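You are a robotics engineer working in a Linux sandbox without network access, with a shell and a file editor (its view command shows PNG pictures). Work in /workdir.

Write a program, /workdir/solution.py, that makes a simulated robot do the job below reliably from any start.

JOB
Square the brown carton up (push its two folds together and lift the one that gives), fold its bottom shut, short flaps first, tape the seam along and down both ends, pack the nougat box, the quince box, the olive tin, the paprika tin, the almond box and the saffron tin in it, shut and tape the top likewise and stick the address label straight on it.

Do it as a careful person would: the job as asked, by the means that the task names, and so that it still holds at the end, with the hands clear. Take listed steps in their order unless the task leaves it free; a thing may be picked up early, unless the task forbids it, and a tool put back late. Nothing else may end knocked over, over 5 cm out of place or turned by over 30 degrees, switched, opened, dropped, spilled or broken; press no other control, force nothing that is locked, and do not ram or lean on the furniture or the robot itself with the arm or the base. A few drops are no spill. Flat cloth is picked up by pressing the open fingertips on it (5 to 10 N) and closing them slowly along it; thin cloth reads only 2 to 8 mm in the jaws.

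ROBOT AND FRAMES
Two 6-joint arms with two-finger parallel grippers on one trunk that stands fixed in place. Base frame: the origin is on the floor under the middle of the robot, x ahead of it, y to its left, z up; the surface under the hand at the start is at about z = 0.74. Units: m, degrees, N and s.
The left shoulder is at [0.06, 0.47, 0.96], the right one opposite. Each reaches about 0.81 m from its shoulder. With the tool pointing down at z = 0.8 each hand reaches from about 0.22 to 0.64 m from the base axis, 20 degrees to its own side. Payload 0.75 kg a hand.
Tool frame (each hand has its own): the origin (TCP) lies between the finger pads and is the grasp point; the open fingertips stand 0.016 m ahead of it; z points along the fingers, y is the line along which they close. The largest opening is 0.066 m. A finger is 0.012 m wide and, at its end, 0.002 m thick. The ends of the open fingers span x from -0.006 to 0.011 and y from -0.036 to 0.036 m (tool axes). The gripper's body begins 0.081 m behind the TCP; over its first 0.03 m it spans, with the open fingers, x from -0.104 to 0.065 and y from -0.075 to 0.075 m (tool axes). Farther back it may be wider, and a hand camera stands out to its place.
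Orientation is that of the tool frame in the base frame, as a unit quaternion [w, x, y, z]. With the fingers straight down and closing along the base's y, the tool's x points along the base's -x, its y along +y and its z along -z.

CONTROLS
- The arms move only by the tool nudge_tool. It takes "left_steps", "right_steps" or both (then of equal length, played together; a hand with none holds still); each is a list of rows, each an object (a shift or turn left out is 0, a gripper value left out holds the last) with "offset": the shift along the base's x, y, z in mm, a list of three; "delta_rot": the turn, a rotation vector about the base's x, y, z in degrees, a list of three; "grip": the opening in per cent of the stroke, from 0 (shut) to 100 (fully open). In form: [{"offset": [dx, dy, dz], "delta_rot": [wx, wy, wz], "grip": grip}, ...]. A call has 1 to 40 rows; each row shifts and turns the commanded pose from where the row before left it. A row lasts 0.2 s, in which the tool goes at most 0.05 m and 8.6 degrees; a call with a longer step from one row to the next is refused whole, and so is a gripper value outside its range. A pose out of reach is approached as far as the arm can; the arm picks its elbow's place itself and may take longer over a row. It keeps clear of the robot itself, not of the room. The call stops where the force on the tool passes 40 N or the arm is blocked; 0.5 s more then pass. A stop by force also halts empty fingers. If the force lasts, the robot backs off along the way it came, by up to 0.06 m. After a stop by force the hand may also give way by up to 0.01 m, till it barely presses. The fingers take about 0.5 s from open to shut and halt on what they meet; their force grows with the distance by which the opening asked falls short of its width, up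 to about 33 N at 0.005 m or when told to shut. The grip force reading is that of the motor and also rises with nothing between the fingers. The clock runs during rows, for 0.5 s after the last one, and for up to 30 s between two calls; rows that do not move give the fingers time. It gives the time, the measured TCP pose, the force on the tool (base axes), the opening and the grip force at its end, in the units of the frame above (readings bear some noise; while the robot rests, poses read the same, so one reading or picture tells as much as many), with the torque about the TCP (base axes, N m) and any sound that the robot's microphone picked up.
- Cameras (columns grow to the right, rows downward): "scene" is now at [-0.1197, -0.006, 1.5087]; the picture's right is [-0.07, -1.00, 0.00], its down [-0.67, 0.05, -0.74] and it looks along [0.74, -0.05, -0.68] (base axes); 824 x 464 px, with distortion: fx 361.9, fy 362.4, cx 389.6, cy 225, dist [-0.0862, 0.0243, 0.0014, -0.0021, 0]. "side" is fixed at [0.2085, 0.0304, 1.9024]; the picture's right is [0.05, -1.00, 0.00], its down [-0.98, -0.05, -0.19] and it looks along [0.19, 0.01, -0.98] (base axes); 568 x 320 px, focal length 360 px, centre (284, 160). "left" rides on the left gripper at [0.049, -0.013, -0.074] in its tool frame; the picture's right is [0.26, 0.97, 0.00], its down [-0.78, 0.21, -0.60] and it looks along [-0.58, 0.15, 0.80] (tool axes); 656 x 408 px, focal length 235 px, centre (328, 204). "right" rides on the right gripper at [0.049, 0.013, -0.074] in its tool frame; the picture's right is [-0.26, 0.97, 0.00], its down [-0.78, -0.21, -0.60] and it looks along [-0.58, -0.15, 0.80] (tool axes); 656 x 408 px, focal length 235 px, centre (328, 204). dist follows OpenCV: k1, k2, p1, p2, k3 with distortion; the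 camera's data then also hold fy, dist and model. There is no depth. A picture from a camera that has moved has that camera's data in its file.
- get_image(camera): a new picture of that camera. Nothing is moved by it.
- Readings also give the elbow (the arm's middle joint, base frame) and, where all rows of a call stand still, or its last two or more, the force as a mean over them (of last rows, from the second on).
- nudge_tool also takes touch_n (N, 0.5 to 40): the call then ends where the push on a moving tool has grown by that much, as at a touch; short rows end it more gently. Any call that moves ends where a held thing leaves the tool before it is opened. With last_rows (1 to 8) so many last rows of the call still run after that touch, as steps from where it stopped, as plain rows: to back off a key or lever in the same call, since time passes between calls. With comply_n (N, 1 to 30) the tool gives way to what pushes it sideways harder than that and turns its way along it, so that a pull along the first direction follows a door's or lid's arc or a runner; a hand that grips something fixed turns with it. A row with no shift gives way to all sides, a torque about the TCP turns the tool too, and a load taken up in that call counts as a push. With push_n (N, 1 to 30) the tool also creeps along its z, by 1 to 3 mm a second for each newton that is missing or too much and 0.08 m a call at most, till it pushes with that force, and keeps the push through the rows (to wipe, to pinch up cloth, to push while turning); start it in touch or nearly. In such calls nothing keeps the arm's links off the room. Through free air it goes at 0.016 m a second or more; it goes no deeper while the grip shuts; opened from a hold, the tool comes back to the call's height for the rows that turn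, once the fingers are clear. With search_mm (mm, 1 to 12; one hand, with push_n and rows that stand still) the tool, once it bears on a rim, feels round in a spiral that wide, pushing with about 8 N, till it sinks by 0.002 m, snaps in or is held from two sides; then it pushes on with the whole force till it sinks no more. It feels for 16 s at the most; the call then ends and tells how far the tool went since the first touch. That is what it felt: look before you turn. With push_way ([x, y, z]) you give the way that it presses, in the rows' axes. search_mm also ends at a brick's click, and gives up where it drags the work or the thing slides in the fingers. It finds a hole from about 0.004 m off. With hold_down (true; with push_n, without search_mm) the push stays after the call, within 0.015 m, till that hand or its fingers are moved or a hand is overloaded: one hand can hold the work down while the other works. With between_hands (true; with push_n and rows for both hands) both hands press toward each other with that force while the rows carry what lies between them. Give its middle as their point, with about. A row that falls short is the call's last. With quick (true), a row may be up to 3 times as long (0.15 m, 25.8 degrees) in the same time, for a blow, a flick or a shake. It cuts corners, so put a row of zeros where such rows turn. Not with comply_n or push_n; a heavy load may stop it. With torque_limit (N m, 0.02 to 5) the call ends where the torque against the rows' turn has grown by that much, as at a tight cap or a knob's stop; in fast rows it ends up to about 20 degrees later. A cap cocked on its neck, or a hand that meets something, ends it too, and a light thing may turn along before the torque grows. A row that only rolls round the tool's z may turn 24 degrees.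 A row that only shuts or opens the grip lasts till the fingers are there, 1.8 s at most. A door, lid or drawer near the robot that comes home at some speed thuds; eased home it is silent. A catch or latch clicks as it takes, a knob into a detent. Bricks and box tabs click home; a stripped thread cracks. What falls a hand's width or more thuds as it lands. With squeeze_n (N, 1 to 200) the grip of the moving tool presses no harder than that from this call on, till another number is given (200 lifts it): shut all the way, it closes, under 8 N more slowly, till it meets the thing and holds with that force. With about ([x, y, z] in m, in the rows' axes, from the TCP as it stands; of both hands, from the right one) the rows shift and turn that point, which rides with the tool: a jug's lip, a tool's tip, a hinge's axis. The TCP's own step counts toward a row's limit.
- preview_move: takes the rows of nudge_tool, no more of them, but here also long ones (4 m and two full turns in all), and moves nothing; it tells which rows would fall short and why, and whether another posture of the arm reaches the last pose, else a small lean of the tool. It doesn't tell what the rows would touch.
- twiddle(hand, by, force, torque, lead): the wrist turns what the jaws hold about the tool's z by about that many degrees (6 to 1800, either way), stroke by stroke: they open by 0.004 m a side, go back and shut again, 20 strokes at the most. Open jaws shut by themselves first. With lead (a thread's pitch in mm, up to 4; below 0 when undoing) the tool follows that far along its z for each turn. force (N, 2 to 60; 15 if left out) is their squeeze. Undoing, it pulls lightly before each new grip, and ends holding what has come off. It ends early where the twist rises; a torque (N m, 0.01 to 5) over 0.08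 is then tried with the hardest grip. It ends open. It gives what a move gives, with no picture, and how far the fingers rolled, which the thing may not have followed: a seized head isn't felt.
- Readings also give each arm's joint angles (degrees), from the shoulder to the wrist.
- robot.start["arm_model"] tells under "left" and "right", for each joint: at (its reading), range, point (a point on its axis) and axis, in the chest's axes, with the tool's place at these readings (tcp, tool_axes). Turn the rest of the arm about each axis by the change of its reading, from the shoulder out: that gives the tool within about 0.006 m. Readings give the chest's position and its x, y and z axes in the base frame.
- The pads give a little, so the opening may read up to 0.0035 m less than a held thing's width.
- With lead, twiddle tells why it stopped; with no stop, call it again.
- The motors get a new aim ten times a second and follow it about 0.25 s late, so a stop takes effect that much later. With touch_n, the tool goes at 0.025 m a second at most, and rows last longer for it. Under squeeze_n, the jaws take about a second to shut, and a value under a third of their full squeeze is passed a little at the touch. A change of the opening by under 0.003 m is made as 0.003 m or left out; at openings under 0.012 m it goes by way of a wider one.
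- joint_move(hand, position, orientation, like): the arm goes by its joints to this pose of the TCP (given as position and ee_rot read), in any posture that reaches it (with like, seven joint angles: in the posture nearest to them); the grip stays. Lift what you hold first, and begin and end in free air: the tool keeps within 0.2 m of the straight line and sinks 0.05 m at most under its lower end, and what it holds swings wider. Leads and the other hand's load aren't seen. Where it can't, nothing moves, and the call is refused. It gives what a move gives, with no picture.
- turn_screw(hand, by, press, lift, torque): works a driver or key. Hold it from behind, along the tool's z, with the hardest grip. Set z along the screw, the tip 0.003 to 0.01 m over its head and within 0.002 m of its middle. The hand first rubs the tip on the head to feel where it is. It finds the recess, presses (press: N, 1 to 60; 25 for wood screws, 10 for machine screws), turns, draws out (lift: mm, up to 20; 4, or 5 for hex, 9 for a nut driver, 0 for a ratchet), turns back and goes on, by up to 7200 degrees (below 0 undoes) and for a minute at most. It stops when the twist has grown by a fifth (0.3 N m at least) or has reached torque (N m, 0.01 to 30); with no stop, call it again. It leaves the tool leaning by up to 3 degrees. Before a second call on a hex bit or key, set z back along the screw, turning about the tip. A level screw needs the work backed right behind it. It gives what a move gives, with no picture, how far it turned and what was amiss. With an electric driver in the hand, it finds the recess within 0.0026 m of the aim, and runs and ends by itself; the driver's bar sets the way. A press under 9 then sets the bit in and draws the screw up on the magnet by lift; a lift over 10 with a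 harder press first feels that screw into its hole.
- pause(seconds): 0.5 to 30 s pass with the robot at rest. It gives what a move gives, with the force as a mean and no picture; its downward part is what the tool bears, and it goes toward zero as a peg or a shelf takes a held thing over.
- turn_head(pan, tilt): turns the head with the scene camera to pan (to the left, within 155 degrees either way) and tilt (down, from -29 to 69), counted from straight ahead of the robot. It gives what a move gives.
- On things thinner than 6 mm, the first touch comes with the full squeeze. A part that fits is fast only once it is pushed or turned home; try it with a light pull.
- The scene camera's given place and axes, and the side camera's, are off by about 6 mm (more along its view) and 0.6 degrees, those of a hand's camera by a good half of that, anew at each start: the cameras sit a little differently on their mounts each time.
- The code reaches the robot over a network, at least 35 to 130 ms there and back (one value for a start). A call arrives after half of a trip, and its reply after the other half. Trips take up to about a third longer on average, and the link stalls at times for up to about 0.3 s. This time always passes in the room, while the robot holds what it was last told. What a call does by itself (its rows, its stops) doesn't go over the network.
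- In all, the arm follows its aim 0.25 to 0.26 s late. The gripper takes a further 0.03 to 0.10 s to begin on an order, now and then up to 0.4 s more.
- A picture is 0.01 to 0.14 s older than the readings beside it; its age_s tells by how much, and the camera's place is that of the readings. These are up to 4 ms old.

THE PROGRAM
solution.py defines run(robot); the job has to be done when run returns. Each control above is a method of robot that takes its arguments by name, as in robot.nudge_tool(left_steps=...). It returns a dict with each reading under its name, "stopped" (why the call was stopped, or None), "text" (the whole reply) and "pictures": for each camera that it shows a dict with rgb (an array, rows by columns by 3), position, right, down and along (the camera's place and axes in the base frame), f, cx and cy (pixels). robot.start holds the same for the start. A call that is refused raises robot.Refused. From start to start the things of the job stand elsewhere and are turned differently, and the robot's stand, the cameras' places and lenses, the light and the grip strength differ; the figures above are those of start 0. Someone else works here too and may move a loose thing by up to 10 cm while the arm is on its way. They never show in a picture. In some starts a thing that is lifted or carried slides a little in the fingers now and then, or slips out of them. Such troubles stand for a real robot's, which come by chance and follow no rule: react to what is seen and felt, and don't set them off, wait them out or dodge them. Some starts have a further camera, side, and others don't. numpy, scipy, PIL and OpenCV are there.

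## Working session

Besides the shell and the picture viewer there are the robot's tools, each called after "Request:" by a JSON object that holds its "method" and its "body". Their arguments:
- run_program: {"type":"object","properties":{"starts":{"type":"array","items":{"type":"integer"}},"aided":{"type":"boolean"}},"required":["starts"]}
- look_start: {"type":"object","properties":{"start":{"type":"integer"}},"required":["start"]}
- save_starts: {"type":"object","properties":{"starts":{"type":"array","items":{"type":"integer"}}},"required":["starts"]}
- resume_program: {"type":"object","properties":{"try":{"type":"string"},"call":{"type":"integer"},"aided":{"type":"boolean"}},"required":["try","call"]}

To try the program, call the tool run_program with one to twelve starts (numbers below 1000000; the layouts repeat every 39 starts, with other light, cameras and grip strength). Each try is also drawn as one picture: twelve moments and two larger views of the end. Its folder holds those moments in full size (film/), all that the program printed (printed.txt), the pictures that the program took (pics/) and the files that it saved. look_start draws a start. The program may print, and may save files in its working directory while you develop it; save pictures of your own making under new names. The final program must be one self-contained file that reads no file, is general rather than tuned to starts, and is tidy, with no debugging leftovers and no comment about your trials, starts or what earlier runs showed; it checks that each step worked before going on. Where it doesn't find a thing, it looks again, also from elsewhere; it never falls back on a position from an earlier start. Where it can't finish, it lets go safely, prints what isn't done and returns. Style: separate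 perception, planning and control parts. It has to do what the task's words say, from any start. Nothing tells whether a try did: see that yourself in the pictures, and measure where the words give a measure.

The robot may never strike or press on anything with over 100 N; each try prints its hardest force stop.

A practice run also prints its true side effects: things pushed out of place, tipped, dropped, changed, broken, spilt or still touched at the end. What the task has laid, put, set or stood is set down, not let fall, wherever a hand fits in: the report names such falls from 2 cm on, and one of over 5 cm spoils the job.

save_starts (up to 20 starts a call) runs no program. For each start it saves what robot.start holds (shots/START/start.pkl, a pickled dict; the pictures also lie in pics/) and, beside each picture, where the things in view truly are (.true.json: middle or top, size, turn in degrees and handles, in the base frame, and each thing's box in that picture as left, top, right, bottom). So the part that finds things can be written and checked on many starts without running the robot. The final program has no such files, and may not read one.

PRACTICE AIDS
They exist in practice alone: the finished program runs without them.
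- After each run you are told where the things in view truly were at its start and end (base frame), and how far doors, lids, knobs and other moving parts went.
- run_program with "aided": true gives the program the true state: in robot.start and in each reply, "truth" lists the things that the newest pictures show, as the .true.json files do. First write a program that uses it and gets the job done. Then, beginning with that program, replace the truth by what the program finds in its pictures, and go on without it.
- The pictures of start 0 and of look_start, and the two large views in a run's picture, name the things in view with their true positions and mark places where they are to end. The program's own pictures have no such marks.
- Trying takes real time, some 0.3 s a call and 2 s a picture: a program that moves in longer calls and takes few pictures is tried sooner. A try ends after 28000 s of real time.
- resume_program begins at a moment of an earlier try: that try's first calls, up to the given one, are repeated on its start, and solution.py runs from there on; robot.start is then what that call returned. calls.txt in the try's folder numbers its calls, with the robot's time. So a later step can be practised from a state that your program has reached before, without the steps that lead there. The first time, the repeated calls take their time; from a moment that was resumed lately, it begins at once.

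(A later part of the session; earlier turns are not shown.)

```bash
cd /workdir && cat src/f_ctrl.py && sed -n 1,130p src/g_job.py
```

```text
# ======================================================================================
# Control: soft arms with friction, aimed so that they come to rest where wanted
# ======================================================================================

FRICTION_BAND = vec(0.27, 0.28, 0.33, 0.17, 0.17, 0.39)
COMPLIANCE = vec(0.8, 0.26, 0.27, 1.0, 0.45, 3.0)  # degrees per N m
ROWS_PER_CALL = 40
WRIST_BEND = 12
NO_PUSH = np.zeros(6)


class Arm:
    """What is known of one arm: its readings, their zero errors, and what it was last told."""

    def __init__(self, hand, reply):
        self.hand = hand
        self.zero = np.zeros(6)
        self.read(reply)
        self.resync()

    def read(self, reply):
        h = self.hand
        coarse = np.delete(np.array(reply[h + "_joint angles"], float), 2)
        fine = inverse(h, told_tool(h, reply), coarse)
        self.q = fine if fine is not None and np.abs(fine - coarse).max() < 0.15 else coarse
        self.force = np.array(reply[h + "_ft_force"], float)
        self.torque = np.array(reply[h + "_ft_torque"], float)
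        self.opening = reply[h + "_gripper_width"]

    def resync(self):
        """Takes the arm's present place for the one that is wanted."""
        self.wanted = self.q.copy()
        self.way = np.zeros(6)
        self.aim = self.q - self.sag(self.q)
        self.push, self.extra = NO_PUSH, np.zeros(6)
        self.doubt = 1.0

    @property
    def pose(self):
        return forward(self.hand, self.q + self.zero)

    @property
    def goal(self):
        return forward(self.hand, self.wanted + self.zero)

    @property
    def shortfall(self):
        return self.goal.p - self.pose.p

    @property
    def twist(self):
        """The torque about the tool's z, which has little friction in it."""
        return self.torque @ self.pose.R[:, 2]

    @property
    def blocked(self):
        """Whether the tool feels more than friction explains."""
        return norm(self.force + self.push[:3]) > 11

    def sag(self, q):
        """How far the arm's weight bends each joint."""
        tool, elbow, wrist, axes = arm_chain(self.hand, q)
        middle = wrist + 0.1 * tool.R[:, 2]
        shoulder = SHOULDER[self.hand]

        def lever(joint, origin, point):
            return cross(axes[joint], point - origin)[2]

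        return -vec(0, 1.9 * lever(1, shoulder, elbow) + 1.7 * lever(1, shoulder, middle),
                    2.0 * lever(2, elbow, middle), 5.3 * lever(3, wrist, middle), 3.0 * lever(4, wrist, middle), 0)

    def give(self, q, push):
        """How far each joint yields while the tool exerts this force and torque."""
        tool, elbow, wrist, axes = arm_chain(self.hand, q)
        origins = (SHOULDER[self.hand], SHOULDER[self.hand], elbow, wrist, wrist, wrist)
        return COMPLIANCE * [axis @ (cross(tool.p - o, push[:3]) + push[3:]) for axis, o in zip(axes, origins)]

    def joints_along(self, poses):
        path, q = [], self.wanted + self.zero
        for pose in poses:
            q = inverse(self.hand, pose, q)
            if joint_margin(q) < -2:
                raise Failure(f"the {self.hand} arm does not reach {pose.p.round(3)}")
            path.append(q - self.zero)
        return path

    def row_to(self, q):
        """The row that brings the joints to q, ahead of them by their friction, sag and load."""
        q = np.clip(q, JOINT_RANGE[:, 0] + 1, JOINT_RANGE[:, 1] - 1)
        sag = self.sag(q)
        self.way = np.clip(self.way + (q - self.wanted) / 0.1, -1, 1)
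        aim = q - sag + self.way * (FRICTION_BAND + 0.45 * np.abs(sag)) + self.give(q, self.push) + self.extra
        aim = np.clip(aim, JOINT_RANGE[:, 0] - 1, JOINT_RANGE[:, 1] + 1)
        old, new = forward(self.hand, self.aim), forward(self.hand, aim)
        self.wanted, self.aim = q, aim
        return {"offset": ((new.p - old.p) * 1000).tolist(), "delta_rot": to_rotvec(new.R @ old.R.T).tolist()}

    def learn(self, gain):
        """In free air, what is left between wanted and read tells where the aim truly is."""
        if self.blocked:
            return
        self.aim = self.aim + max(gain, self.doubt) * np.clip(self.q - self.wanted, -3, 3)
        self.doubt *= 0.5


class Body:
    """Moves both arms through true poses."""

    def __init__(self, robot):
        self.robot = robot
        self.arms = {h: Arm(h, robot.start) for h in HANDS}
        self.left, self.right = self.arms["left"], self.arms["right"]
        self.reply = robot.start

    def take(self, reply):
        self.reply = reply
        for arm in self.arms.values():
            arm.read(reply)
        return reply

    def send(self, rows, **options):
        """Plays rows; False if a force or an obstacle stopped them."""
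        count = len(next(iter(rows.values())))
        for first in range(0, count, ROWS_PER_CALL):
            steps = {h + "_steps": r[first:first + ROWS_PER_CALL] for h, r in rows.items()}
            reply = self.take(self.robot.nudge_tool(**steps, **options))
            if reply["stopped"]:
                break
        return self.followed(reply, rows)

    def move(self, paths, push=None, step=0.032, turn=6.0, **options):
        """paths: for each hand a pose or a list of poses, passed in step with the other hand's.

        push: for each hand what the tool is to exert there (likewise one or a list); else it stays.
        """
        def listed(item):
            return item if isinstance(item, list) else [item]

        stops = {h: listed(p) for h, p in paths.items()}
        pushes = {h: [np.r_[f, 0, 0, 0][:6] for f in listed((push or {}).get(h, self.arms[h].push))] for h in paths}
        last = {h: (self.arms[h].goal, self.arms[h].push) for h in paths}
        poses, loads = {h: [] for h in paths}, {h: [] for h in paths}
        for i in range(max(map(len, [*stops.values(), *pushes.values()]))):
            ahead = {h: (stops[h][min(i, len(stops[h]) - 1)], pushes[h][min(i, len(pushes[h]) - 1)]) for h in paths}
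            gaps = np.array([(*last[h][0].gap(ahead[h][0]), norm(ahead[h][1] - last[h][1])) for h in paths])
            count = max(1, int(np.ceil((gaps / (step, turn, 4.0)).max() - 1e-6)))
            for h, part in itertools.product(paths, np.arange(1, count + 1) / count):
                poses[h].append(last[h][0].towards(ahead[h][0], part))
                loads[h].append(last[h][1] + (ahead[h][1] - last[h][1]) * part)
            last = ahead
        return self.play({h: self.arms[h].joints_along(poses[h]) for h in paths}, loads, **options)

    def play(self, joints, loads=None, grip=None, free=True, rest=0, **options):
        """free: the move ends in free air, so that what contact added to the aim is dropped."""
        rows = {h: [] for h in joints}
        for h, path in joints.items():
            arm = self.arms[h]
            for i, q in enumerate(path):
                arm.push = loads[h][i] if loads else arm.push
                arm.extra = arm.extra * (1 - free / min(3 - min(i, 2), len(path) - i))
                rows[h].append(arm.row_to(q))
            rows[h] += [{} for _ in range(rest)]
        rows = within_limits(rows)
        for h, opening in (grip or {}).items():
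            rows[h][0]["grip"] = float(np.clip(opening / 0.066 * 100, 0, 100))
        done = self.send(rows, **options)
        if done and free:
            for h in joints:
                self.arms[h].learn(0.35)
        return done

    def insist(self, *hands, gain=1.0, limit=2.0):
        """Against something springy: leads the aim further by what the joints still lack."""
        for h in hands:
            arm = self.arms[h]
            arm.extra = arm.extra + gain * np.clip(arm.wanted - arm.q, -limit, limit)
        return self.play({h: [self.arms[h].wanted] for h in hands}, free=False)

    def travel(self, routes, **options):
        """Goes by the joints through a list of true joint angles for each hand."""
        paths = {}
        for h, stops in routes.items():
            arm, paths[h] = self.arms[h], []
            start = arm.wanted
            for end in np.array(stops) - arm.zero:
                if start[4] * end[4] < 0:
                    middle = start + (end - start) * np.clip(start[4] / (start[4] - end[4]), 0.3, 0.7)
                    middle[4] = np.sign(start[4]) * WRIST_BEND
                    if not (self.play({h: paths[h] + joint_path(h, start, middle)}) and self.bend_over(h)):
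                        return False
                    start, paths[h] = arm.wanted, []
                start, paths[h] = end, paths[h] + joint_path(h, start, end)
        count = max(map(len, paths.values()))
        return self.play({h: path + path[-1:] * (count - len(path)) for h, path in paths.items()}, **options)

    def bend_over(self, hand):
        """Bends the wrist through straight to its other side, which rows cannot be trusted to do."""
        arm = self.arms[hand]
        arm.row_to(arm.wanted * vec(1, 1, 1, 1, -1, 1))
        aim = forward(hand, arm.aim)
        try:
            reply = self.robot.joint_move(hand=hand, position=aim.p.tolist(), like=np.insert(arm.aim, 2, 0).tolist(),
                                          orientation=np.roll(Rotation.from_matrix(aim.R).as_quat(), 1).tolist())
        except self.robot.Refused:
            arm.resync()
            return False
        return self.followed(self.take(reply), [hand])

    def followed(self, reply, hands):
        """Whether the arms did as told; if not, they go on from where they are."""
        astray = any(abs(self.arms[h].q[3] - self.arms[h].wanted[3]) > 60 for h in hands)
        if not (astray or reply["stopped"] or any("out of reach" in key for key in reply)):
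            return True
        for h, arm in self.arms.items():
            arm.doubt = 1.0
            if h in hands:
                arm.resync()
            elif norm(arm.force) < norm(arm.force + arm.push[:3]) - 3:  # the stop has taken this hand's push away too
                arm.aim = arm.q.copy()
                self.play({h: [arm.wanted]}, free=False)
        return False

    def settle(self, *hands, tolerance=0.0012, tries=3):
        """Takes out what friction has left of the last move."""
        for _ in range(tries):
            rows = {}
            for h in hands:
                arm = self.arms[h]
                if norm(arm.shortfall) > tolerance and not arm.blocked:
                    miss = arm.wanted - arm.q
                    arm.way = np.where(np.abs(miss) > 0.08, np.sign(miss), arm.way)
                    rows[h] = [arm.row_to(arm.wanted)]
            if not rows or not self.send(within_limits(rows)):
                return
            for h in rows:
                self.arms[h].learn(0.7)

    def grip(self, hand, opening, **options):
        self.send({hand: [{"grip": float(np.clip(opening / 0.066 * 100, 0, 100))}]}, **options)
        return self.arms[hand].opening


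def within_limits(rows):
    """Splits rows that are longer than the robot allows."""
    out = {h: [] for h in rows}
    for together in zip(*rows.values()):
        size = max(max(norm(r.get("offset", 0)) / 49, norm(r.get("delta_rot", 0)) / 8.4) for r in together)
        parts = max(1, int(np.ceil(size)))
        for h, row in zip(rows, together):
            out[h] += [{key: [x / parts for x in value] for key, value in row.items()} for _ in range(parts)]
    return out



# ======================================================================================
# Control: moving about, looking, and keeping track of the things
# ======================================================================================

SURE = 0.45
MOVED = 0.015
TAPE_SHOWS = 0.04


class Slipped(Failure):
    """A thing no longer sits in the hand as it should."""


class Worker:
    """The robot with its eyes, and what it knows of the room."""

    def __init__(self, robot):
        self.robot, self.body, self.eyes, self.room = robot, Body(robot), Eyes(robot.start), Room()
        self.arms = self.body.arms
        self.loads, self.taken = dict.fromkeys(HANDS), dict.fromkeys(HANDS)
        self.carton = self.gun = self.gun_found = self.label = None
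        self.grip = GUN_GRIP
        self.goods, self.piles, self.overview = {}, dict(EMPTY), None

    def balls(self, hand):
        arm = self.arms[hand]
        return arm_balls(hand, arm.q + arm.zero, arm.opening, self.loads[hand])

    def gap_at(self, hand, but=(), opening=None):
        """A function that tells how much room a list of postures of this arm has."""
        other, opening = self.balls(OTHER[hand]), self.arms[hand].opening if opening is None else opening

        def gap(postures):
            balls = np.concatenate([arm_balls(hand, q, opening, self.loads[hand]) for q in postures])
            return min(self.room.gaps(balls, but).min(), 1 if OTHER[hand] in but else between(balls, other).min())
        return gap

    def go_to(self, hand, q, opening=None, **options):
        """Takes an arm round everything to this posture."""
        arm = self.arms[hand]
        gap_at = self.gap_at(hand, opening=max(arm.opening, opening or 0))
        for _ in range(3):
            way = route(hand, arm.wanted + arm.zero, q, gap_at)
            if self.carrying(self.body.travel({hand: way}, grip=None if opening is None else {hand: opening}, **options)):
                return
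        raise Failure(f"the {hand} arm is held up on its way")

    def park(self, *hands):
        for hand in hands:
            self.go_to(hand, PARK[hand])

    def approach(self, hand, strokes, opening=None, flips=(False,), but=()):
        """Takes the hand to the start of the best of these strokes, and returns that."""
        gap_at = self.gap_at(hand, ("carton", "table", *but), opening)
        margin, index, q = best_stroke(hand, strokes, gap_at, self.arms[hand].q, flips)
        if margin < -25:
            raise Failure(f"the {hand} hand has no room to work")
        self.go_to(hand, q, opening)
        return strokes[index]

    def line_up(self, plan, see, openings, flips=None, but=()):
        """Takes the hands to where their strokes begin, and looks whether the thing is still in its place.

        plan() gives the strokes that each hand may choose from; see() tells how far the thing has moved.
        """
        for _ in range(4):
            ways = plan()
            chosen = {h: self.approach(h, strokes, openings[h], (flips or {}).get(h, (False,)), (*ways, *but))
                      for h, strokes in ways.items()}
            if see() < MOVED:
                return {h: most_like(chosen[h], strokes) for h, strokes in plan().items()}
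        raise Failure("the thing does not stay in its place")

    def follow(self, strokes, first=0, last=None, **options):
        """Goes through some stops of each hand's stroke; False if the hands were held up."""
        stops = {h: stroke[first:last] for h, stroke in strokes.items()}
        return self.carrying(self.body.move({h: [pose for pose, _ in s] for h, s in stops.items()},
                                            {h: [push for _, push in s] for h, s in stops.items()}, **options))

    def carrying(self, outcome):
        """Passes the outcome of a move on, unless a hand has lost its load in it."""
        for hand, arm in self.arms.items():
            if self.loads[hand] is not None and (arm.opening < 0.012 or not outcome and self.body.grip(hand, 0) < 0.012):
                self.loads[hand] = self.taken[hand] = None
                raise Slipped(f"the {hand} hand has lost what it held")
        return outcome

    def work(self, strokes, first=0, last=None, step=0.008, **options):
        """Likewise, in touch with something."""
        return self.follow(strokes, first, last, step=step, free=False, **options)

    def back_off(self, hand, *offsets):
        """The hand stops pressing and goes through these offsets from where it is."""
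        return self.follow({hand: [stop(self.arms[hand].goal + offset) for offset in (0 * Z, *offsets)]}, step=0.015)

    def withdraw(self, *hands):
        """The hands stop pressing and draw back, upward along their fingers."""
        tools = {h: self.arms[h].goal for h in hands}
        self.follow({h: [stop(tool + (Z * 0.5 - tool.R[:, 2]) * back) for back in (0, 0.05)] for h, tool in tools.items()}, step=0.012)

    def grasp(self, strokes, force, load=None):
        """Shuts the hand on a thing, at stop 2 of its stroke."""
        (hand, stroke), = strokes.items()
        self.body.grip(hand, 0, squeeze_n=force)
        self.loads[hand], self.taken[hand] = load, stroke

    def release(self, hand, opening):
        self.loads[hand] = self.taken[hand] = None
        self.body.grip(hand, opening)

    def let_go(self):
        """Puts back what the hands hold, and takes them out of the way."""
        for hand in reversed(HANDS):
            with contextlib.suppress(Failure, self.robot.Refused):
                self.back_off(hand, Z * 0.04)
            with contextlib.suppress(Failure, self.robot.Refused):
                if self.taken[hand]:
                    strokes = {hand: self.taken[hand][::-1]}
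                    self.approach(hand, [strokes[hand]], flips=(False, True), but=set(self.room.things) - {"platform"})
                    self.work(strokes, 1, -2)
                    self.release(hand, self.arms[hand].opening + 0.014)
                    self.follow(strokes, -2)
                self.park(hand)

    def hold(self, seconds):
        self.body.take(self.robot.pause(seconds=seconds))

    def look(self, name="scene", hiding=HANDS):
```

```bash
cd /workdir && sed -n 130,545p src/g_job.py
```

```text
    def look(self, name="scene", hiding=HANDS):
        picture = self.robot.get_image(camera=name)["pictures"][name]
        read = {h: arm.q for h, arm in self.arms.items()}
        return self.eyes.view(name, picture, read, np.concatenate([self.balls(h) for h in hiding]))

    def look_closely(self, hand, points, height=0.2, offsets=(0.05, 0.12), aside=0):
        """A picture of these points by the hand's camera."""
        postures = viewpoints(hand, self.eyes.mounts[hand], np.atleast_2d(points), (height, height + 0.05), offsets,
                              self.gap_at(hand), aside)
        if not postures:
            raise Failure(f"the {hand} camera finds no place to look from")
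        self.go_to(hand, min(postures, key=lambda q: norm(q - self.arms[hand].q)), rest=1)
        return self.look(hand)

    def idle_hand(self):
        return min(HANDS, key=lambda h: norm(self.arms[h].push) + bool(self.taken[h]))

    def seek(self, name, find, view, hand, middle):
        """What find makes of the view or, if that is not sure, of what the hand sees from above."""
        thing, score = find(view)
        for height in (0.33, 0.24):
            if score < SURE:
                thing, score = max((thing, score), find(self.look_closely(hand, middle, height)), key=lambda item: item[1])
        if score < SURE / 2:
            raise Failure(f"the {name} is not to be seen")
        return thing

    def note_carton(self, carton):
        self.carton, self.room.things["carton"] = carton, carton.parts()

    def note_gun(self, gun):
        self.gun, self.room.things["gun"] = gun, whole_gun(gun)

    def note_feeder(self, parts):
        self.label, self.room.things["feeder"] = parts[0], parts

    def note_goods(self, name, box):
        self.goods[name], self.room.things[name] = box, [box]

    def see_carton(self, flaps=None, radius=0.02):
        """Looks at the carton; returns how far it is from where it was expected."""
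        expected, view = self.carton, self.look()
        carton, backing = find_carton(expected, view, radius, flaps)
        if backing < SURE:
            carton, backing = max((carton, backing), find_carton(expected, view, 0.13, flaps), key=lambda item: item[1])
        if backing < SURE / 2:
            carton = self.seek("carton", lambda v: find_carton(expected, v, 0.13, flaps), self.look(), self.idle_hand(), expected.middle)
        self.note_carton(carton)
        return carton.gap(expected)

    def see_which(self, *expected):
        """Notes the carton as the first of these that the picture bears out about as well as any."""
        view = self.look()
        for radius in (0.04, 0.15):
            found = [find_carton(guess, view, radius) for guess in expected]
            best = max(backing for _, backing in found)
            if best > 0.75:
                break
        self.note_carton(next(carton for carton, backing in found if backing > best - 0.05))
        return self.carton

    def see_lying_carton(self):
        self.note_carton(find_lying_carton(self.carton, self.look())[0])

    def see_gun(self):
        expected = self.gun @ GUN_CENTRE
        gun, score = find_gun(self.look(), expected, 0.13)
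        if norm(gun @ GUN_CENTRE - expected) < 0.025 or score < SURE:
            return 0
        self.note_gun(gun)
        self.see_gun_closely()
        return norm(gun @ GUN_CENTRE - expected)

    def see_gun_closely(self):
        for _ in range(3):
            middle, view = self.gun @ GUN_CENTRE, self.look_closely("right", self.gun @ GUN_BALLS[:, :3], 0.22)
            gun, backing = gun_close_up(self.gun, view)
            if backing > SURE:
                return self.note_gun(gun)
            self.park("right")
            self.note_gun(self.seek("tape gun", lambda v: find_gun(v, middle, 0.2), self.look(), "right", middle))

    def goods_but(self, name):
        return [box for other, box in self.goods.items() if other != name]

    def see_goods(self, name):
        expected = self.goods[name]
        box, score = box_close_up(expected, self.look("left"), self.goods_but(name))
        if score < SURE:
            box, score = find_goods(name, self.look(), expected.pose.p, 0.15, expected.pose.p[2] - expected.half[2],
                                    2 * expected.half)
        self.note_goods(name, box)
        return norm(box.pose.p - expected.pose.p) + 0.0005 * abs(wrap(yaw_of(box.pose) - yaw_of(expected.pose), 180))

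    def see_feeder_closely(self):
        middle = self.label.pose.p
        view = self.look_closely("right", middle, 0.2)
        self.note_feeder(self.seek("label feeder", lambda v: find_feeder([v], middle, 0.13), view, "right", middle))

    def see_feeder(self):
        parts, backing = feeder_close_up(self.label, self.look("right"))
        if backing < SURE:
            self.see_feeder_closely()
            return MOVED
        self.note_feeder(parts)
        return 0

    def see_gun_in_hand(self, on_lid=False):
        """Notes how the gun sits in the jaws now; raises Slipped if it cannot be worked with like that."""
        arm = self.arms["right"]
        gun, score = find_held_gun(arm.pose @ self.grip.inverse(), self.grip.p, self.look(hiding=("left",)), self.carton.parts())
        if score > 0.5:
            gap = gun.p[2] - self.carton.top[2] - ROLLER
            self.grip = (gun - Z * min(gap, 0.004) * on_lid).inverse() @ arm.pose
        if self.grip.p[2] > GUN_GRIP.p[2] + 0.014 or self.grip.gap(GUN_GRIP)[1] > 16:
            raise Slipped("the tape gun has slid in the hand")


# ======================================================================================
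# Control: the steps of the job
# ======================================================================================

def one_way(strokes):
    return {hand: [stroke] for hand, stroke in strokes.items()}


def both(value):
    return dict.fromkeys(HANDS, value)


class Job(Worker):
    """Each step checks its own result, and raises Failure if it cannot be had."""

    def survey(self):
        """Finds the things, and from the flat carton the errors of cameras and joints."""
        self.room.things["unknown"] = [block((0, -1, 0), (1, 1, 0.82))]
        self.park(*HANDS)
        self.body.take(self.robot.turn_head(pan=0, tilt=52))
        view = self.look()
        for _ in range(3):
            carton = self.seek("flat carton", find_flat_carton, view, "left", vec(0.42, 0.05, TABLE))
            views = [view] + [v for hand in HANDS for v in self.look_around(hand, carton.middle)] + [self.look()]
            view = views[-1]
            if norm(find_flat_carton(view)[0].middle - carton.middle) < 0.004:
                break
        carton, _ = self.eyes.calibrate(carton, views)
        turned = by_its_creases(carton, views)
        carton = carton if turned is carton else self.eyes.calibrate(turned, views)[0]
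        self.note_carton(carton.moved((*carton.numbers[:2], wrap(carton.yaw + 90) - 90)))
        for hand in HANDS:
            self.arms[hand].zero = self.eyes.zero(hand)
        self.find_the_rest(self.look())
        del self.room.things["unknown"]
        self.see_gun_closely()
        self.gun_found, self.room.gun_home = self.gun, gun_place(self.room, self.gun, self.carton)
        if self.room.gun_home is not self.gun:
            with contextlib.suppress(Slipped):
                self.take_gun()
            self.put_gun_back()
        self.park(*HANDS)

    def look_around(self, hand, target):
        postures = viewpoints(hand, self.eyes.mounts[hand], target[None], (0.26, 0.34), (0.08, 0.2), self.gap_at(hand))
        views = []
        for q in shortest_tour(self.arms[hand].q, self.eyes.telling_postures(hand, postures[::len(postures) // 60 or 1], 8)):
            self.go_to(hand, q, rest=1)
            views.append(self.look(hand))
        self.park(hand)
        return views

    def find_the_rest(self, view):
        leaflet, score = find_leaflet(view)
        if score > 0.6:
            self.room.things["leaflet"] = leaflet
        board = self.room.things["board"] = self.seek("board", find_board, view, "left", vec(0.48, 0.38, TABLE))
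        middle = board[0].pose.p
        for name in GOODS:
            self.note_goods(name, self.seek(name, lambda v: find_goods(name, v, middle, 0.17, TABLE + BOARD[2]), view, "left", middle))
        middle = vec(0.43, -0.28, TABLE)
        self.note_gun(self.seek("tape gun", lambda v: find_gun(v, middle, 0.22), view, "right", middle))
        middle = vec(0.48, -0.45, TABLE)
        self.note_feeder(self.seek("label feeder", lambda v: find_feeder([v], middle, 0.18), view, "right", middle))

    def lay_ready(self):
        """Drags the flat carton to where both its folds can be pushed."""
        for _ in range(7):
            goal = squaring_place(self.room, self.carton)
            if self.carton.gap(goal) < MOVED:
                return

            def next_place():
                return part_way(self.carton, goal, 50 / max(abs(goal.yaw - self.carton.yaw), 50))

            strokes = self.line_up(lambda: one_way(dragging(self.carton, next_place())), self.see_carton, both(0))
            self.follow(strokes, 1, 2)
            self.work(strokes, 2, -2)
            self.follow(strokes, -2)
            self.note_carton(next_place())
            self.see_carton(radius=0.06)

    def square_up(self):
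        for higher in (0, 0.002, -0.002, 0.004, 0, 0.002, -0.002):
            if self.carton.corner > 25:
                self.take_folds()
                self.overbend(15)
            else:
                self.lay_ready()
                if self.pop_open(higher):
                    self.overbend(15)
            self.park(*HANDS)
            self.see_lying_carton()
            if self.carton.corner > 80:
                return
        raise Failure("the carton does not stay square")

    def pop_open(self, higher):
        """Returns whether the fold has given, with the right hand that much higher on it; if not, the hands let go."""
        strokes = self.line_up(lambda: one_way(popping(self.carton)), self.see_carton, both(0.066))
        self.follow(strokes, 1, 2)
        self.body.settle(*HANDS)
        self.work(strokes, 2, 4, step=0.005)
        left, right = (np.clip(-self.arms[hand].shortfall[2], -0.005, 0.005) for hand in HANDS)
        strokes = popping(self.carton, (left, right + higher))
        self.work(strokes, 4, 6, step=0.004)
        span = norm(self.arms["left"].pose.p - self.arms["right"].pose.p)
        for i in range(6, len(strokes["left"])):
            self.work(strokes, i, i + 1, step=0.005)
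            if norm(self.arms["left"].pose.p - self.arms["right"].pose.p) < span - 0.008:
                break
        self.work(squeezing(self.carton, [(35, 0.003, 6), (45, 0.003, 5)]), turn=3)
        if find_carton(popped(self.carton), self.look(), 0.03)[1] > 0.6:
            return True
        self.work({hand: stroke[5:3:-1] for hand, stroke in strokes.items()})
        self.withdraw(*HANDS)
        return False

    def take_folds(self):
        def plan():
            strokes = squeezing(self.carton, [(self.carton.corner, lead, 0) for lead in (-0.017, 0.002)])
            return {hand: [led_in(stroke, Z * 0.05)] for hand, stroke in strokes.items()}

        self.work(self.line_up(plan, self.see_carton, both(0.066)), 1)

    def overbend(self, seconds):
        """Holds the carton well past square, so that it springs back to square."""
        start = max(55, self.carton.corner)
        self.work(squeezing(self.carton, [(a, 0.002, 3) for a in np.linspace(start, 138, 9)]), step=0.012, turn=4)
        self.hold(seconds)
        back = squeezing(self.carton, [(a, 0.003, 0) for a in np.linspace(125, start + 10, 6)] + [(start, 0, 0), (start, -0.02, 0)])
        self.work(back, step=0.012, turn=4)
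        self.body.move({hand: self.arms[hand].goal + Z * 0.1 for hand in HANDS})
        self.note_carton(Carton(*(self.carton.middle - self.carton.u * 0.02 * cosd(self.carton.corner))[:2], self.carton.yaw, 90, LYING))

    def stand_up(self):
        """Stands the carton with its bottom up."""
        for _ in range(3):
            lying, goal = self.carton, folding_place(self.room, self.carton)
            strokes = self.line_up(lambda: {"right": standing_up(self.carton, goal)}, self.see_carton, {"right": 0.04})
            self.follow(strokes, 1, 2, step=0.015)
            self.work(strokes, 2, 3, step=0.005, grip={"right": 0}, rest=2)
            self.work(strokes, 3, -1, step=0.03)
            self.body.grip("right", 0.03)
            self.follow(strokes, -1)
            self.note_carton(goal)
            self.park("right")
            if self.see_which(goal.opened(), goal, lying).stance == ON_FLAPS:
                return
        raise Failure("the carton does not stand")

    def shift(self, goal):
        """Slides the empty carton along by a raised flap."""
        hand = max(HANDS, key=lambda h: min(rehearse(self.room, h, shifting(self.carton, goal)), 10))
        strokes = self.line_up(lambda: {hand: shifting(self.carton, goal)}, self.see_carton, {hand: 0.03})
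        self.follow(strokes, 1, 2)
        self.body.grip(hand, 0, squeeze_n=200)
        self.work(strokes, 2, -1, step=0.015)
        self.body.grip(hand, 0.03)
        self.follow(strokes, -1)

    def clasp(self, goal):
        strokes = self.line_up(lambda: {h: clasping(self.carton, goal, h) for h in HANDS}, self.see_carton, both(0.048),
                               both((False, True)))
        self.follow(strokes, 1, 2)
        self.body.settle(*HANDS)
        self.work(strokes, 2, -2, turn=2)
        self.follow(strokes, -2)

    def bring_to(self, place, yaw):
        """Slides the standing carton till it is where this planner wants it, its x pointing about this way."""
        for _ in range(3):
            self.note_carton(self.carton.facing(yaw))
            goal = self.carton.moved(place(self.room, self.carton).numbers[:3])
            if self.carton.gap(goal) < 0.012:
                return
            (self.shift if goal.stance == ON_FLAPS and min(goal.flaps[[LEFT, RIGHT]]) < 15 else self.clasp)(goal)
            self.note_carton(goal)
            self.park(*HANDS)
            self.see_carton(radius=0.04)

    def true_up(self, tolerance):
        """The flaps pass one another only if the walls stand square."""
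        beyond, lack = 4.5, 0
        for _ in range(5):
            if abs(SQUARE - self.carton.corner) < tolerance:
                return
            self.bring_to(folding_place, -90)
            before, lack = lack, SQUARE - self.carton.corner
            if before:
                beyond = min(beyond + abs(lack), 40) if lack * before > 0 else 1
            strokes = self.line_up(lambda: {h: truing(self.carton, h, beyond) for h in HANDS}, self.see_carton, both(0.046),
                                   both((False, True)))
            self.follow(strokes, 1, 2)
            self.body.settle(*HANDS)
            self.work(strokes, 2, 4, step=0.005)
            self.follow(strokes, 4)
            self.park(*HANDS)
            self.see_which(*(self.carton.opened(corner) for corner in (90, 82, self.carton.corner)))

    def fold_short_flaps(self, more=0):
        """One that stays too high is folded again, that much deeper."""
        bottom = self.carton.stance == ON_FLAPS
        for more in range(more, more + 13, 4):
            if bottom:
                self.true_up(1.2)
                self.bring_to(folding_place, -90)
            strokes = self.line_up(lambda: {h: [overfolding(self.carton, h, more)] for h in HANDS}, self.see_carton,
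                                   both(0.03 * bottom))
            self.follow(strokes, 1, 2)
            self.body.settle(*HANDS)
            self.work(strokes, 2, 9, step=0.006)
            self.body.insist(*HANDS)
            self.hold(15)
            self.work(strokes, 9, -1, step=0.01)
            self.follow(strokes, -1)
            self.park(*HANDS)
            self.see_which(*(self.carton.with_flaps({FAR: far, NEAR: near}) for far in (83, 0) for near in (83, 0)),
                           *(self.carton.opened(corner) for corner in (60, 75) if bottom))
            self.see_carton({FAR: (-20, 92), NEAR: (-20, 92)})
            if min(self.carton.flaps[[FAR, NEAR]]) > SHUT_ENOUGH - more / 2:
                return
        raise Failure("the short flaps do not stay folded")

    def shut_bottom(self):
        self.fold_short_flaps()
        self.shut_long_flaps()

    def fold_long_flaps(self, last):
        """Both at once, which keeps the carton in its place, unless one is well ahead; False if they jam."""
        strokes = self.line_up(lambda: {h: closing(self.carton, h, last) for h in HANDS}, self.see_carton, both(0))
        self.follow(strokes, 1, 3)
        self.body.settle(*HANDS)
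        left, right = self.carton.flaps[[LEFT, RIGHT]]
        if max(left, right) > max(25, min(left, right) + 18):
            return all(self.work({h: strokes[h]}, 3) for h in HANDS[::1 if left > right else -1])
        return self.work(strokes, 3)

    def raise_long_flaps(self):
        for _ in range(3):
            if not self.fold_long_flaps(RAISED):
                self.withdraw(*HANDS)
            self.note_carton(self.carton.with_flaps({LEFT: 7, RIGHT: 7}))
            self.park(*HANDS)
            self.see_carton(dict.fromkeys((LEFT, RIGHT), (-90, 30)), 0.04)
            if min(self.carton.flaps[[LEFT, RIGHT]]) > -35:
                return

    def shut_long_flaps(self):
        """Leaves the left hand holding both down."""
        for _ in range(4):
            self.bring_to(taping_station, 33)
            short = self.carton.flaps[[FAR, NEAR]]
            if self.fold_long_flaps(90) and self.span_long_flaps():
                return
            self.withdraw(*HANDS)
            self.park(*HANDS)
            self.see_which(*(self.carton.with_flaps(dict(enumerate((short[0], left, short[1], right))))
                             for left in (0, 35) for right in (0, 35)))
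            self.see_carton(dict.fromkeys((LEFT, RIGHT), (-20, 90)))
            if max(self.carton.flaps[[LEFT, RIGHT]]) < sprung_back(self.carton) - 10:
                self.ease_jam()
            elif self.carton.stance == ON_FLAPS:
                self.true_up(1.6)
        raise Failure("the long flaps do not shut")

    def ease_jam(self):
        """Neither long flap got past the short ones, so these are folded flatter."""
        self.note_carton(self.carton.with_flaps(dict.fromkeys((FAR, NEAR), 78)))
        if self.carton.stance == ON_FLAPS:
            return self.fold_short_flaps(4)
        self.bring_to(packing_station, 33)
        self.splay()
        self.fold_short_flaps(4)
        self.raise_long_flaps()

    def span_long_flaps(self):
        """The left hand lets its flap back and takes both over; returns whether it then holds them shut."""
        self.note_carton(self.carton.with_flaps(dict.fromkeys(range(4), 90)))
        left, rest = self.arms["left"].goal, sprung_back(self.carton)
        self.follow({"left": [stop(left + flap_arc(self.carton, a) + Z * 0.02 * (a < rest)) for a in (70, rest + 10, rest - 15)]},
                    step=0.012)
        self.note_carton(self.carton.with_flaps({LEFT: rest + 5}))
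        strokes = {"left": spanning(self.carton)}
        self.approach("left", [strokes["left"]], 0.066, but=("right",))
        self.follow(strokes, 1, 2)
        self.body.settle("left")
        if not self.work(strokes, 2):
            return False
        self.note_carton(self.carton.with_flaps({LEFT: 90}))
        self.back_off("right", Z * 0.05 - self.carton.w * 0.04, Z * 0.08 - self.carton.w * 0.1)
        self.see_carton()
        miss = self.arms["left"].pose.p - spanning(self.carton)[-1][0].p
        return abs(miss @ self.carton.w) < 0.012 and miss[2] < 0.006

    def take_gun(self):
        strokes = self.line_up(lambda: {"right": [fetching_gun(self.gun, GUN_GRIP)]}, self.see_gun, {"right": 0.036},
                               {"right": (False, True)}, ("gun",))
```

```bash
cd /workdir && for s in 132 134 135 136 130 133 137 237 161 152 170; do echo "## $s"; grep -m2 "POP" runs/107_start$s/log.txt | cut -c1-260; done; ls runs | tail -30 | tr '\n' ' '
```

```text
## 132
  POP False ly [382, 109] y-100 c1.1  -> ly [374, 86] y-101 c2.0  -188/5 184/6; -168/6 172/14; -159/8 163/26; -149/7 143/103; -167/5 181/14;
  POP False ly [384, 108] y-98 c1.0  -> ly [376, 87] y-100 c2.0  -187/5 186/7; -167/6 169/17; -161/6 163/29; -149/9 142/103; -172/5 183/15;
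## 134
  POP False ly [390, 35] y-88 c1.8  -> ly [384, 18] y-88 c2.0  -185/5 188/6; -180/6 164/13; -166/6 157/24; -152/10 138/103; -171/5 181/14;
  POP False ly [385, 36] y-88 c1.7  -> ly [381, 17] y-87 c2.0  -187/5 185/6; -181/5 165/15; -163/6 159/26; -151/9 139/104; -172/6 186/13;
## 135
  POP False ly [425, -50] y-98 c1.2  -> ly [416, -77] y-97 c2.0  -188/4 187/5; -186/4 168/10; -175/4 162/21; -147/8 140/105; -171/4 183/14;
  POP False ly [428, -52] y-99 c1.3  -> ly [415, -84] y-98 c2.0  -187/4 188/6; -184/4 168/16; -181/4 163/28; -155/5 159/40; -145/9 143/105; -165/4 186/16;
## 136
  POP False ly [425, 8] y-99 c1.5  -> ly [412, -16] y-100 c2.0  -186/5 184/6; -183/5 165/13; -159/6 161/24; -146/10 141/101; -170/6 180/14;
  POP False ly [406, -4] y-99 c1.5  -> ly [396, -31] y-99 c2.0  -189/5 185/5; -185/6 168/15; -175/6 162/26; -147/10 143/102; -171/5 184/13;
## 130
## 133
## 137
## 237
  POP False ly [421, -7] y-93 c2.1  -> ly [413, -35] y-92 c2.0  -188/6 189/5; -184/7 167/11; -160/6 160/22; -147/10 139/102; -173/7 179/13;
  POP False ly [423, -10] y-88 c2.3  -> ly [422, -27] y-89 c2.0  -188/6 188/5; -181/7 163/15; -163/7 157/25; -148/13 138/103; -173/8 184/14;
## 161
  POP False ly [405, -35] y-109 c1.5  -> ly [394, -67] y-106 c2.0  -187/5 187/6; -185/6 171/14; -181/6 166/25; -142/8 144/104; -167/6 180/15;
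  POP False ly [404, -33] y-107 c1.5  -> ly [388, -61] y-108 c2.0  -188/5 189/7; -184/6 169/15; -172/6 165/27; -143/8 144/103; -173/6 182/15;
## 152
  POP False ly [386, 111] y-97 c1.8  -> ly [382, 89] y-99 c2.0  -187/5 180/9; -166/7 167/17; -161/8 161/29; -150/8 143/103; -172/5 184/16;
  POP False ly [386, 109] y-99 c1.4  -> ly [378, 87] y-100 c2.0  -186/5 185/7; -165/6 166/18; -159/7 161/29; -149/8 143/103; -171/6 183/15;
## 170
  POP False ly [426, 0] y-99 c1.6  -> ly [418, -26] y-101 c2.0  -187/5 190/7; -181/5 168/16; -170/5 163/25; -146/9 143/102; -168/5 182/15;
  POP False ly [417, -28] y-100 c1.8  -> ly [408, -55] y-100 c2.0  -188/5 187/6; -180/5 167/17; -170/5 162/27; -146/9 139/105; -169/5 182/14;
104_start118 104_start119 104_start120 104_start121 104_start122 104_start123 104_start124 104_start125 105_start119 105_start120 105_start122 105_start131 105_start159 105_start198 106_start126 106_start127 106_start128 106_start129 107_start130 107_start132 107_start133 107_start134 107_start135 107_start136 107_start137 107_start152 107_start158 107_start161 107_start170 107_start237 
```

```bash
cd /workdir && grep -H "POP" runs/10[56]*/log.txt | cut -c1-300; grep -c POP runs/107*/log.txt; sed -n 141,232p src/e_plan.py; grep -n "BACK_EDGE\|^TIP" src/a_base.py src/e_plan.py | head -5
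```

```text
runs/107_start130/log.txt:0
runs/107_start132/log.txt:7
runs/107_start133/log.txt:0
runs/107_start134/log.txt:7
runs/107_start135/log.txt:7
runs/107_start136/log.txt:7
runs/107_start137/log.txt:0
runs/107_start152/log.txt:2
runs/107_start158/log.txt:7
runs/107_start161/log.txt:2
runs/107_start170/log.txt:7
runs/107_start237/log.txt:2
def at_edge(point, R, x):
    """The tool's pose that has this point on the fingertips' end, so far along the tool's x."""
    return Pose(point - R @ vec(x, 0, TIP), R)


BACK_EDGE, TIP_MIDDLE, FRONT_EDGE = -0.006, 0.0025, 0.011


def part_way(carton, goal, part):
    return carton.moved(carton.numbers[:3] + (goal.numbers[:3] - carton.numbers[:3]) * part)


# ======================================================================================
# Planning: the strokes that square the carton up, stand it, fold it and turn it over
# ======================================================================================

def dragging(carton, goal):
    """Both hands press on the flat carton and take it along; they let go after stop -3."""
    strokes = {h: [] for h in HANDS}
    for hand, side in zip(HANDS, (1, -1)):
        spots = [c.middle + heading(90 + c.yaw - (carton.yaw + goal.yaw) / 2) * side * 0.09
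                 for c in (part_way(carton, goal, part) for part in np.linspace(0, 1, 5))]
        farthest = max(spots, key=lambda spot: norm(spot - SHOULDER[hand])) + Z * 0.04
        R = frame(within_reach(hand, farthest, leaning(-Y * side, 8)), y=Y)
        poses = [at_edge(spot + Z * 0.004, R, TIP_MIDDLE) for spot in spots]
        force = unit(spots[-1] - spots[0]) * 2 - Z * 6
        strokes[hand] = ([stop(poses[0] + Z * 0.06), stop(poses[0] + Z * 0.012), stop(poses[0]), stop(poses[0], -Z * 6)]
                         + [stop(pose, force) for pose in poses[1:]] + [stop(poses[-1] + Z * 0.003), stop(poses[-1] + Z * 0.06)])
    return strokes


def fold_tools(carton, corner):
    """The tools' axes for pushing on the two folds."""
    left, right = 17 + min(70, 45 * np.clip((corner - 30) / 80, 0, 2)), 20 + 25 * np.clip((corner - 30) / 60, 0, 1)
    return frame(leaning(carton.u, left), y=carton.w), frame(leaning(-carton.u, right), y=-carton.w)


def popping(carton, errors=(0, 0)):
    """Both hands feel for the table beside the flat carton's folds, at stop 3, and push on these just at their creases.

    From stop 6 on the right one lifts its fold. errors: how much higher than thought each hand has met the table.
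    """
    u, (left, right) = carton.u, fold_tools(carton, 0)
    low = carton.middle * (1, 1, 0) - u * 0.177 + Z * (TABLE + 0.003)
    strokes = {hand: [stop(at_edge(low + u * along + Z * z, R, BACK_EDGE), -Z * force)
                      for z, force in ((0.07, 0), (0.015, 0), (0, 0), (0, 6))]
               for hand, along, R in zip(HANDS, (-0.01, 0.364), (left, right))}
    for slope, force, reach in ((0.8, 0, 0.362), (0.8, 6, 0.354), *((slope, slope + 6, 0.354) for slope in range(2, 13, 2))):
        way = u * cosd(slope) + Z * sind(slope)
        strokes["left"].append(stop(at_edge(low + Z * errors[0], left, BACK_EDGE), way * force - Z * 4))
        strokes["right"].append(stop(at_edge(low + Z * errors[1] + way * reach, right, BACK_EDGE), -way * force))
    return strokes


def popped(flat):
    """The carton as the hands hold it once its fold has given."""
    return Carton(*(flat.middle - flat.u * 0.02 * (1 - cosd(45)))[:2], flat.yaw, 45, LYING)


def squeezing(carton, stops):
    """Both hands on the two sharp folds, through these stops: the corner's angle, how far they press in, how hard."""
    u, strokes = carton.u, {h: [] for h in HANDS}
    for corner, lead, force in stops:
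        slope = np.interp(corner, (max(45, carton.corner), 120, 140), (0, 24, 30))
        foot = (carton.middle * (1, 1, 0) + Z * (TABLE + 0.0035)
                + u * (LENGTH / 2 - WIDTH / 2 * cosd(carton.corner) + 0.05 * (cosd(carton.corner) - cosd(corner))))
        low = foot + LENGTH * (Z * sind(slope) - u * cosd(slope))
        high = foot + WIDTH * (u * cosd(corner - slope) + Z * sind(corner - slope))
        way, (left, right) = unit(high - low), fold_tools(carton, corner)
        strokes["left"].append(stop(at_edge(low - u * 0.003 + Z * 0.002 + way * lead, left, BACK_EDGE), way * force))
        strokes["right"].append(stop(at_edge(high + u * 0.003 - way * lead, right, BACK_EDGE), -way * force))
    return strokes


def standing_up(carton, goal):
    """Ways for the right hand to pinch the lying carton's upper near flap and tip the carton onto its far ones."""
    strokes = []
    for skew in (25, 18, 38):
        poses = []
        for part in np.linspace(0, 1, 13):
            R = rot_z(carton.yaw + (goal.yaw - carton.yaw) * part ** 2) @ rot_x(90 - 90 * part)
            pose = Pose(carton.middle + (goal.middle - carton.middle) * part, R)
            lowest = pose @ vec(0, -(WIDTH + CARD) / 2, -HEIGHT / 2 - FLAP)
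            pose = pose + Z * (TABLE + 0.002 * cosd(90 * part) + 0.004 * sind(180 * part) - lowest[2])
            bend = max(0, 15 - 90 * part)
            way = vec(0, -sind(bend), -cosd(bend))
            hinge = vec(0.02, WIDTH / 2 * sind(carton.corner) + CARD / 2, HEIGHT / 2 + 0.001)
            poses.append(pose @ Pose(hinge - way * 0.043, frame(way * cosd(skew) - X * sind(skew), x=X)))
        under, back = poses[0] - Z * 0.009, -poses[0].R[:, 2]
        strokes.append([stop(p) for p in [under + back * 0.058 + Z * 0.012, under, *poses, poses[-1] - poses[-1].R[:, 2] * 0.06]])
    return strokes

src/a_base.py:132:TIP = 0.016
src/e_plan.py:146:BACK_EDGE, TIP_MIDDLE, FRONT_EDGE = -0.006, 0.0025, 0.011
src/e_plan.py:185:    strokes = {hand: [stop(at_edge(low + u * along + Z * z, R, BACK_EDGE), -Z * force)
src/e_plan.py:190:        strokes["left"].append(stop(at_edge(low + Z * errors[0], left, BACK_EDGE), way * force - Z * 4))
src/e_plan.py:191:        strokes["right"].append(stop(at_edge(low + Z * errors[1] + way * reach, right, BACK_EDGE), -way * force))
```

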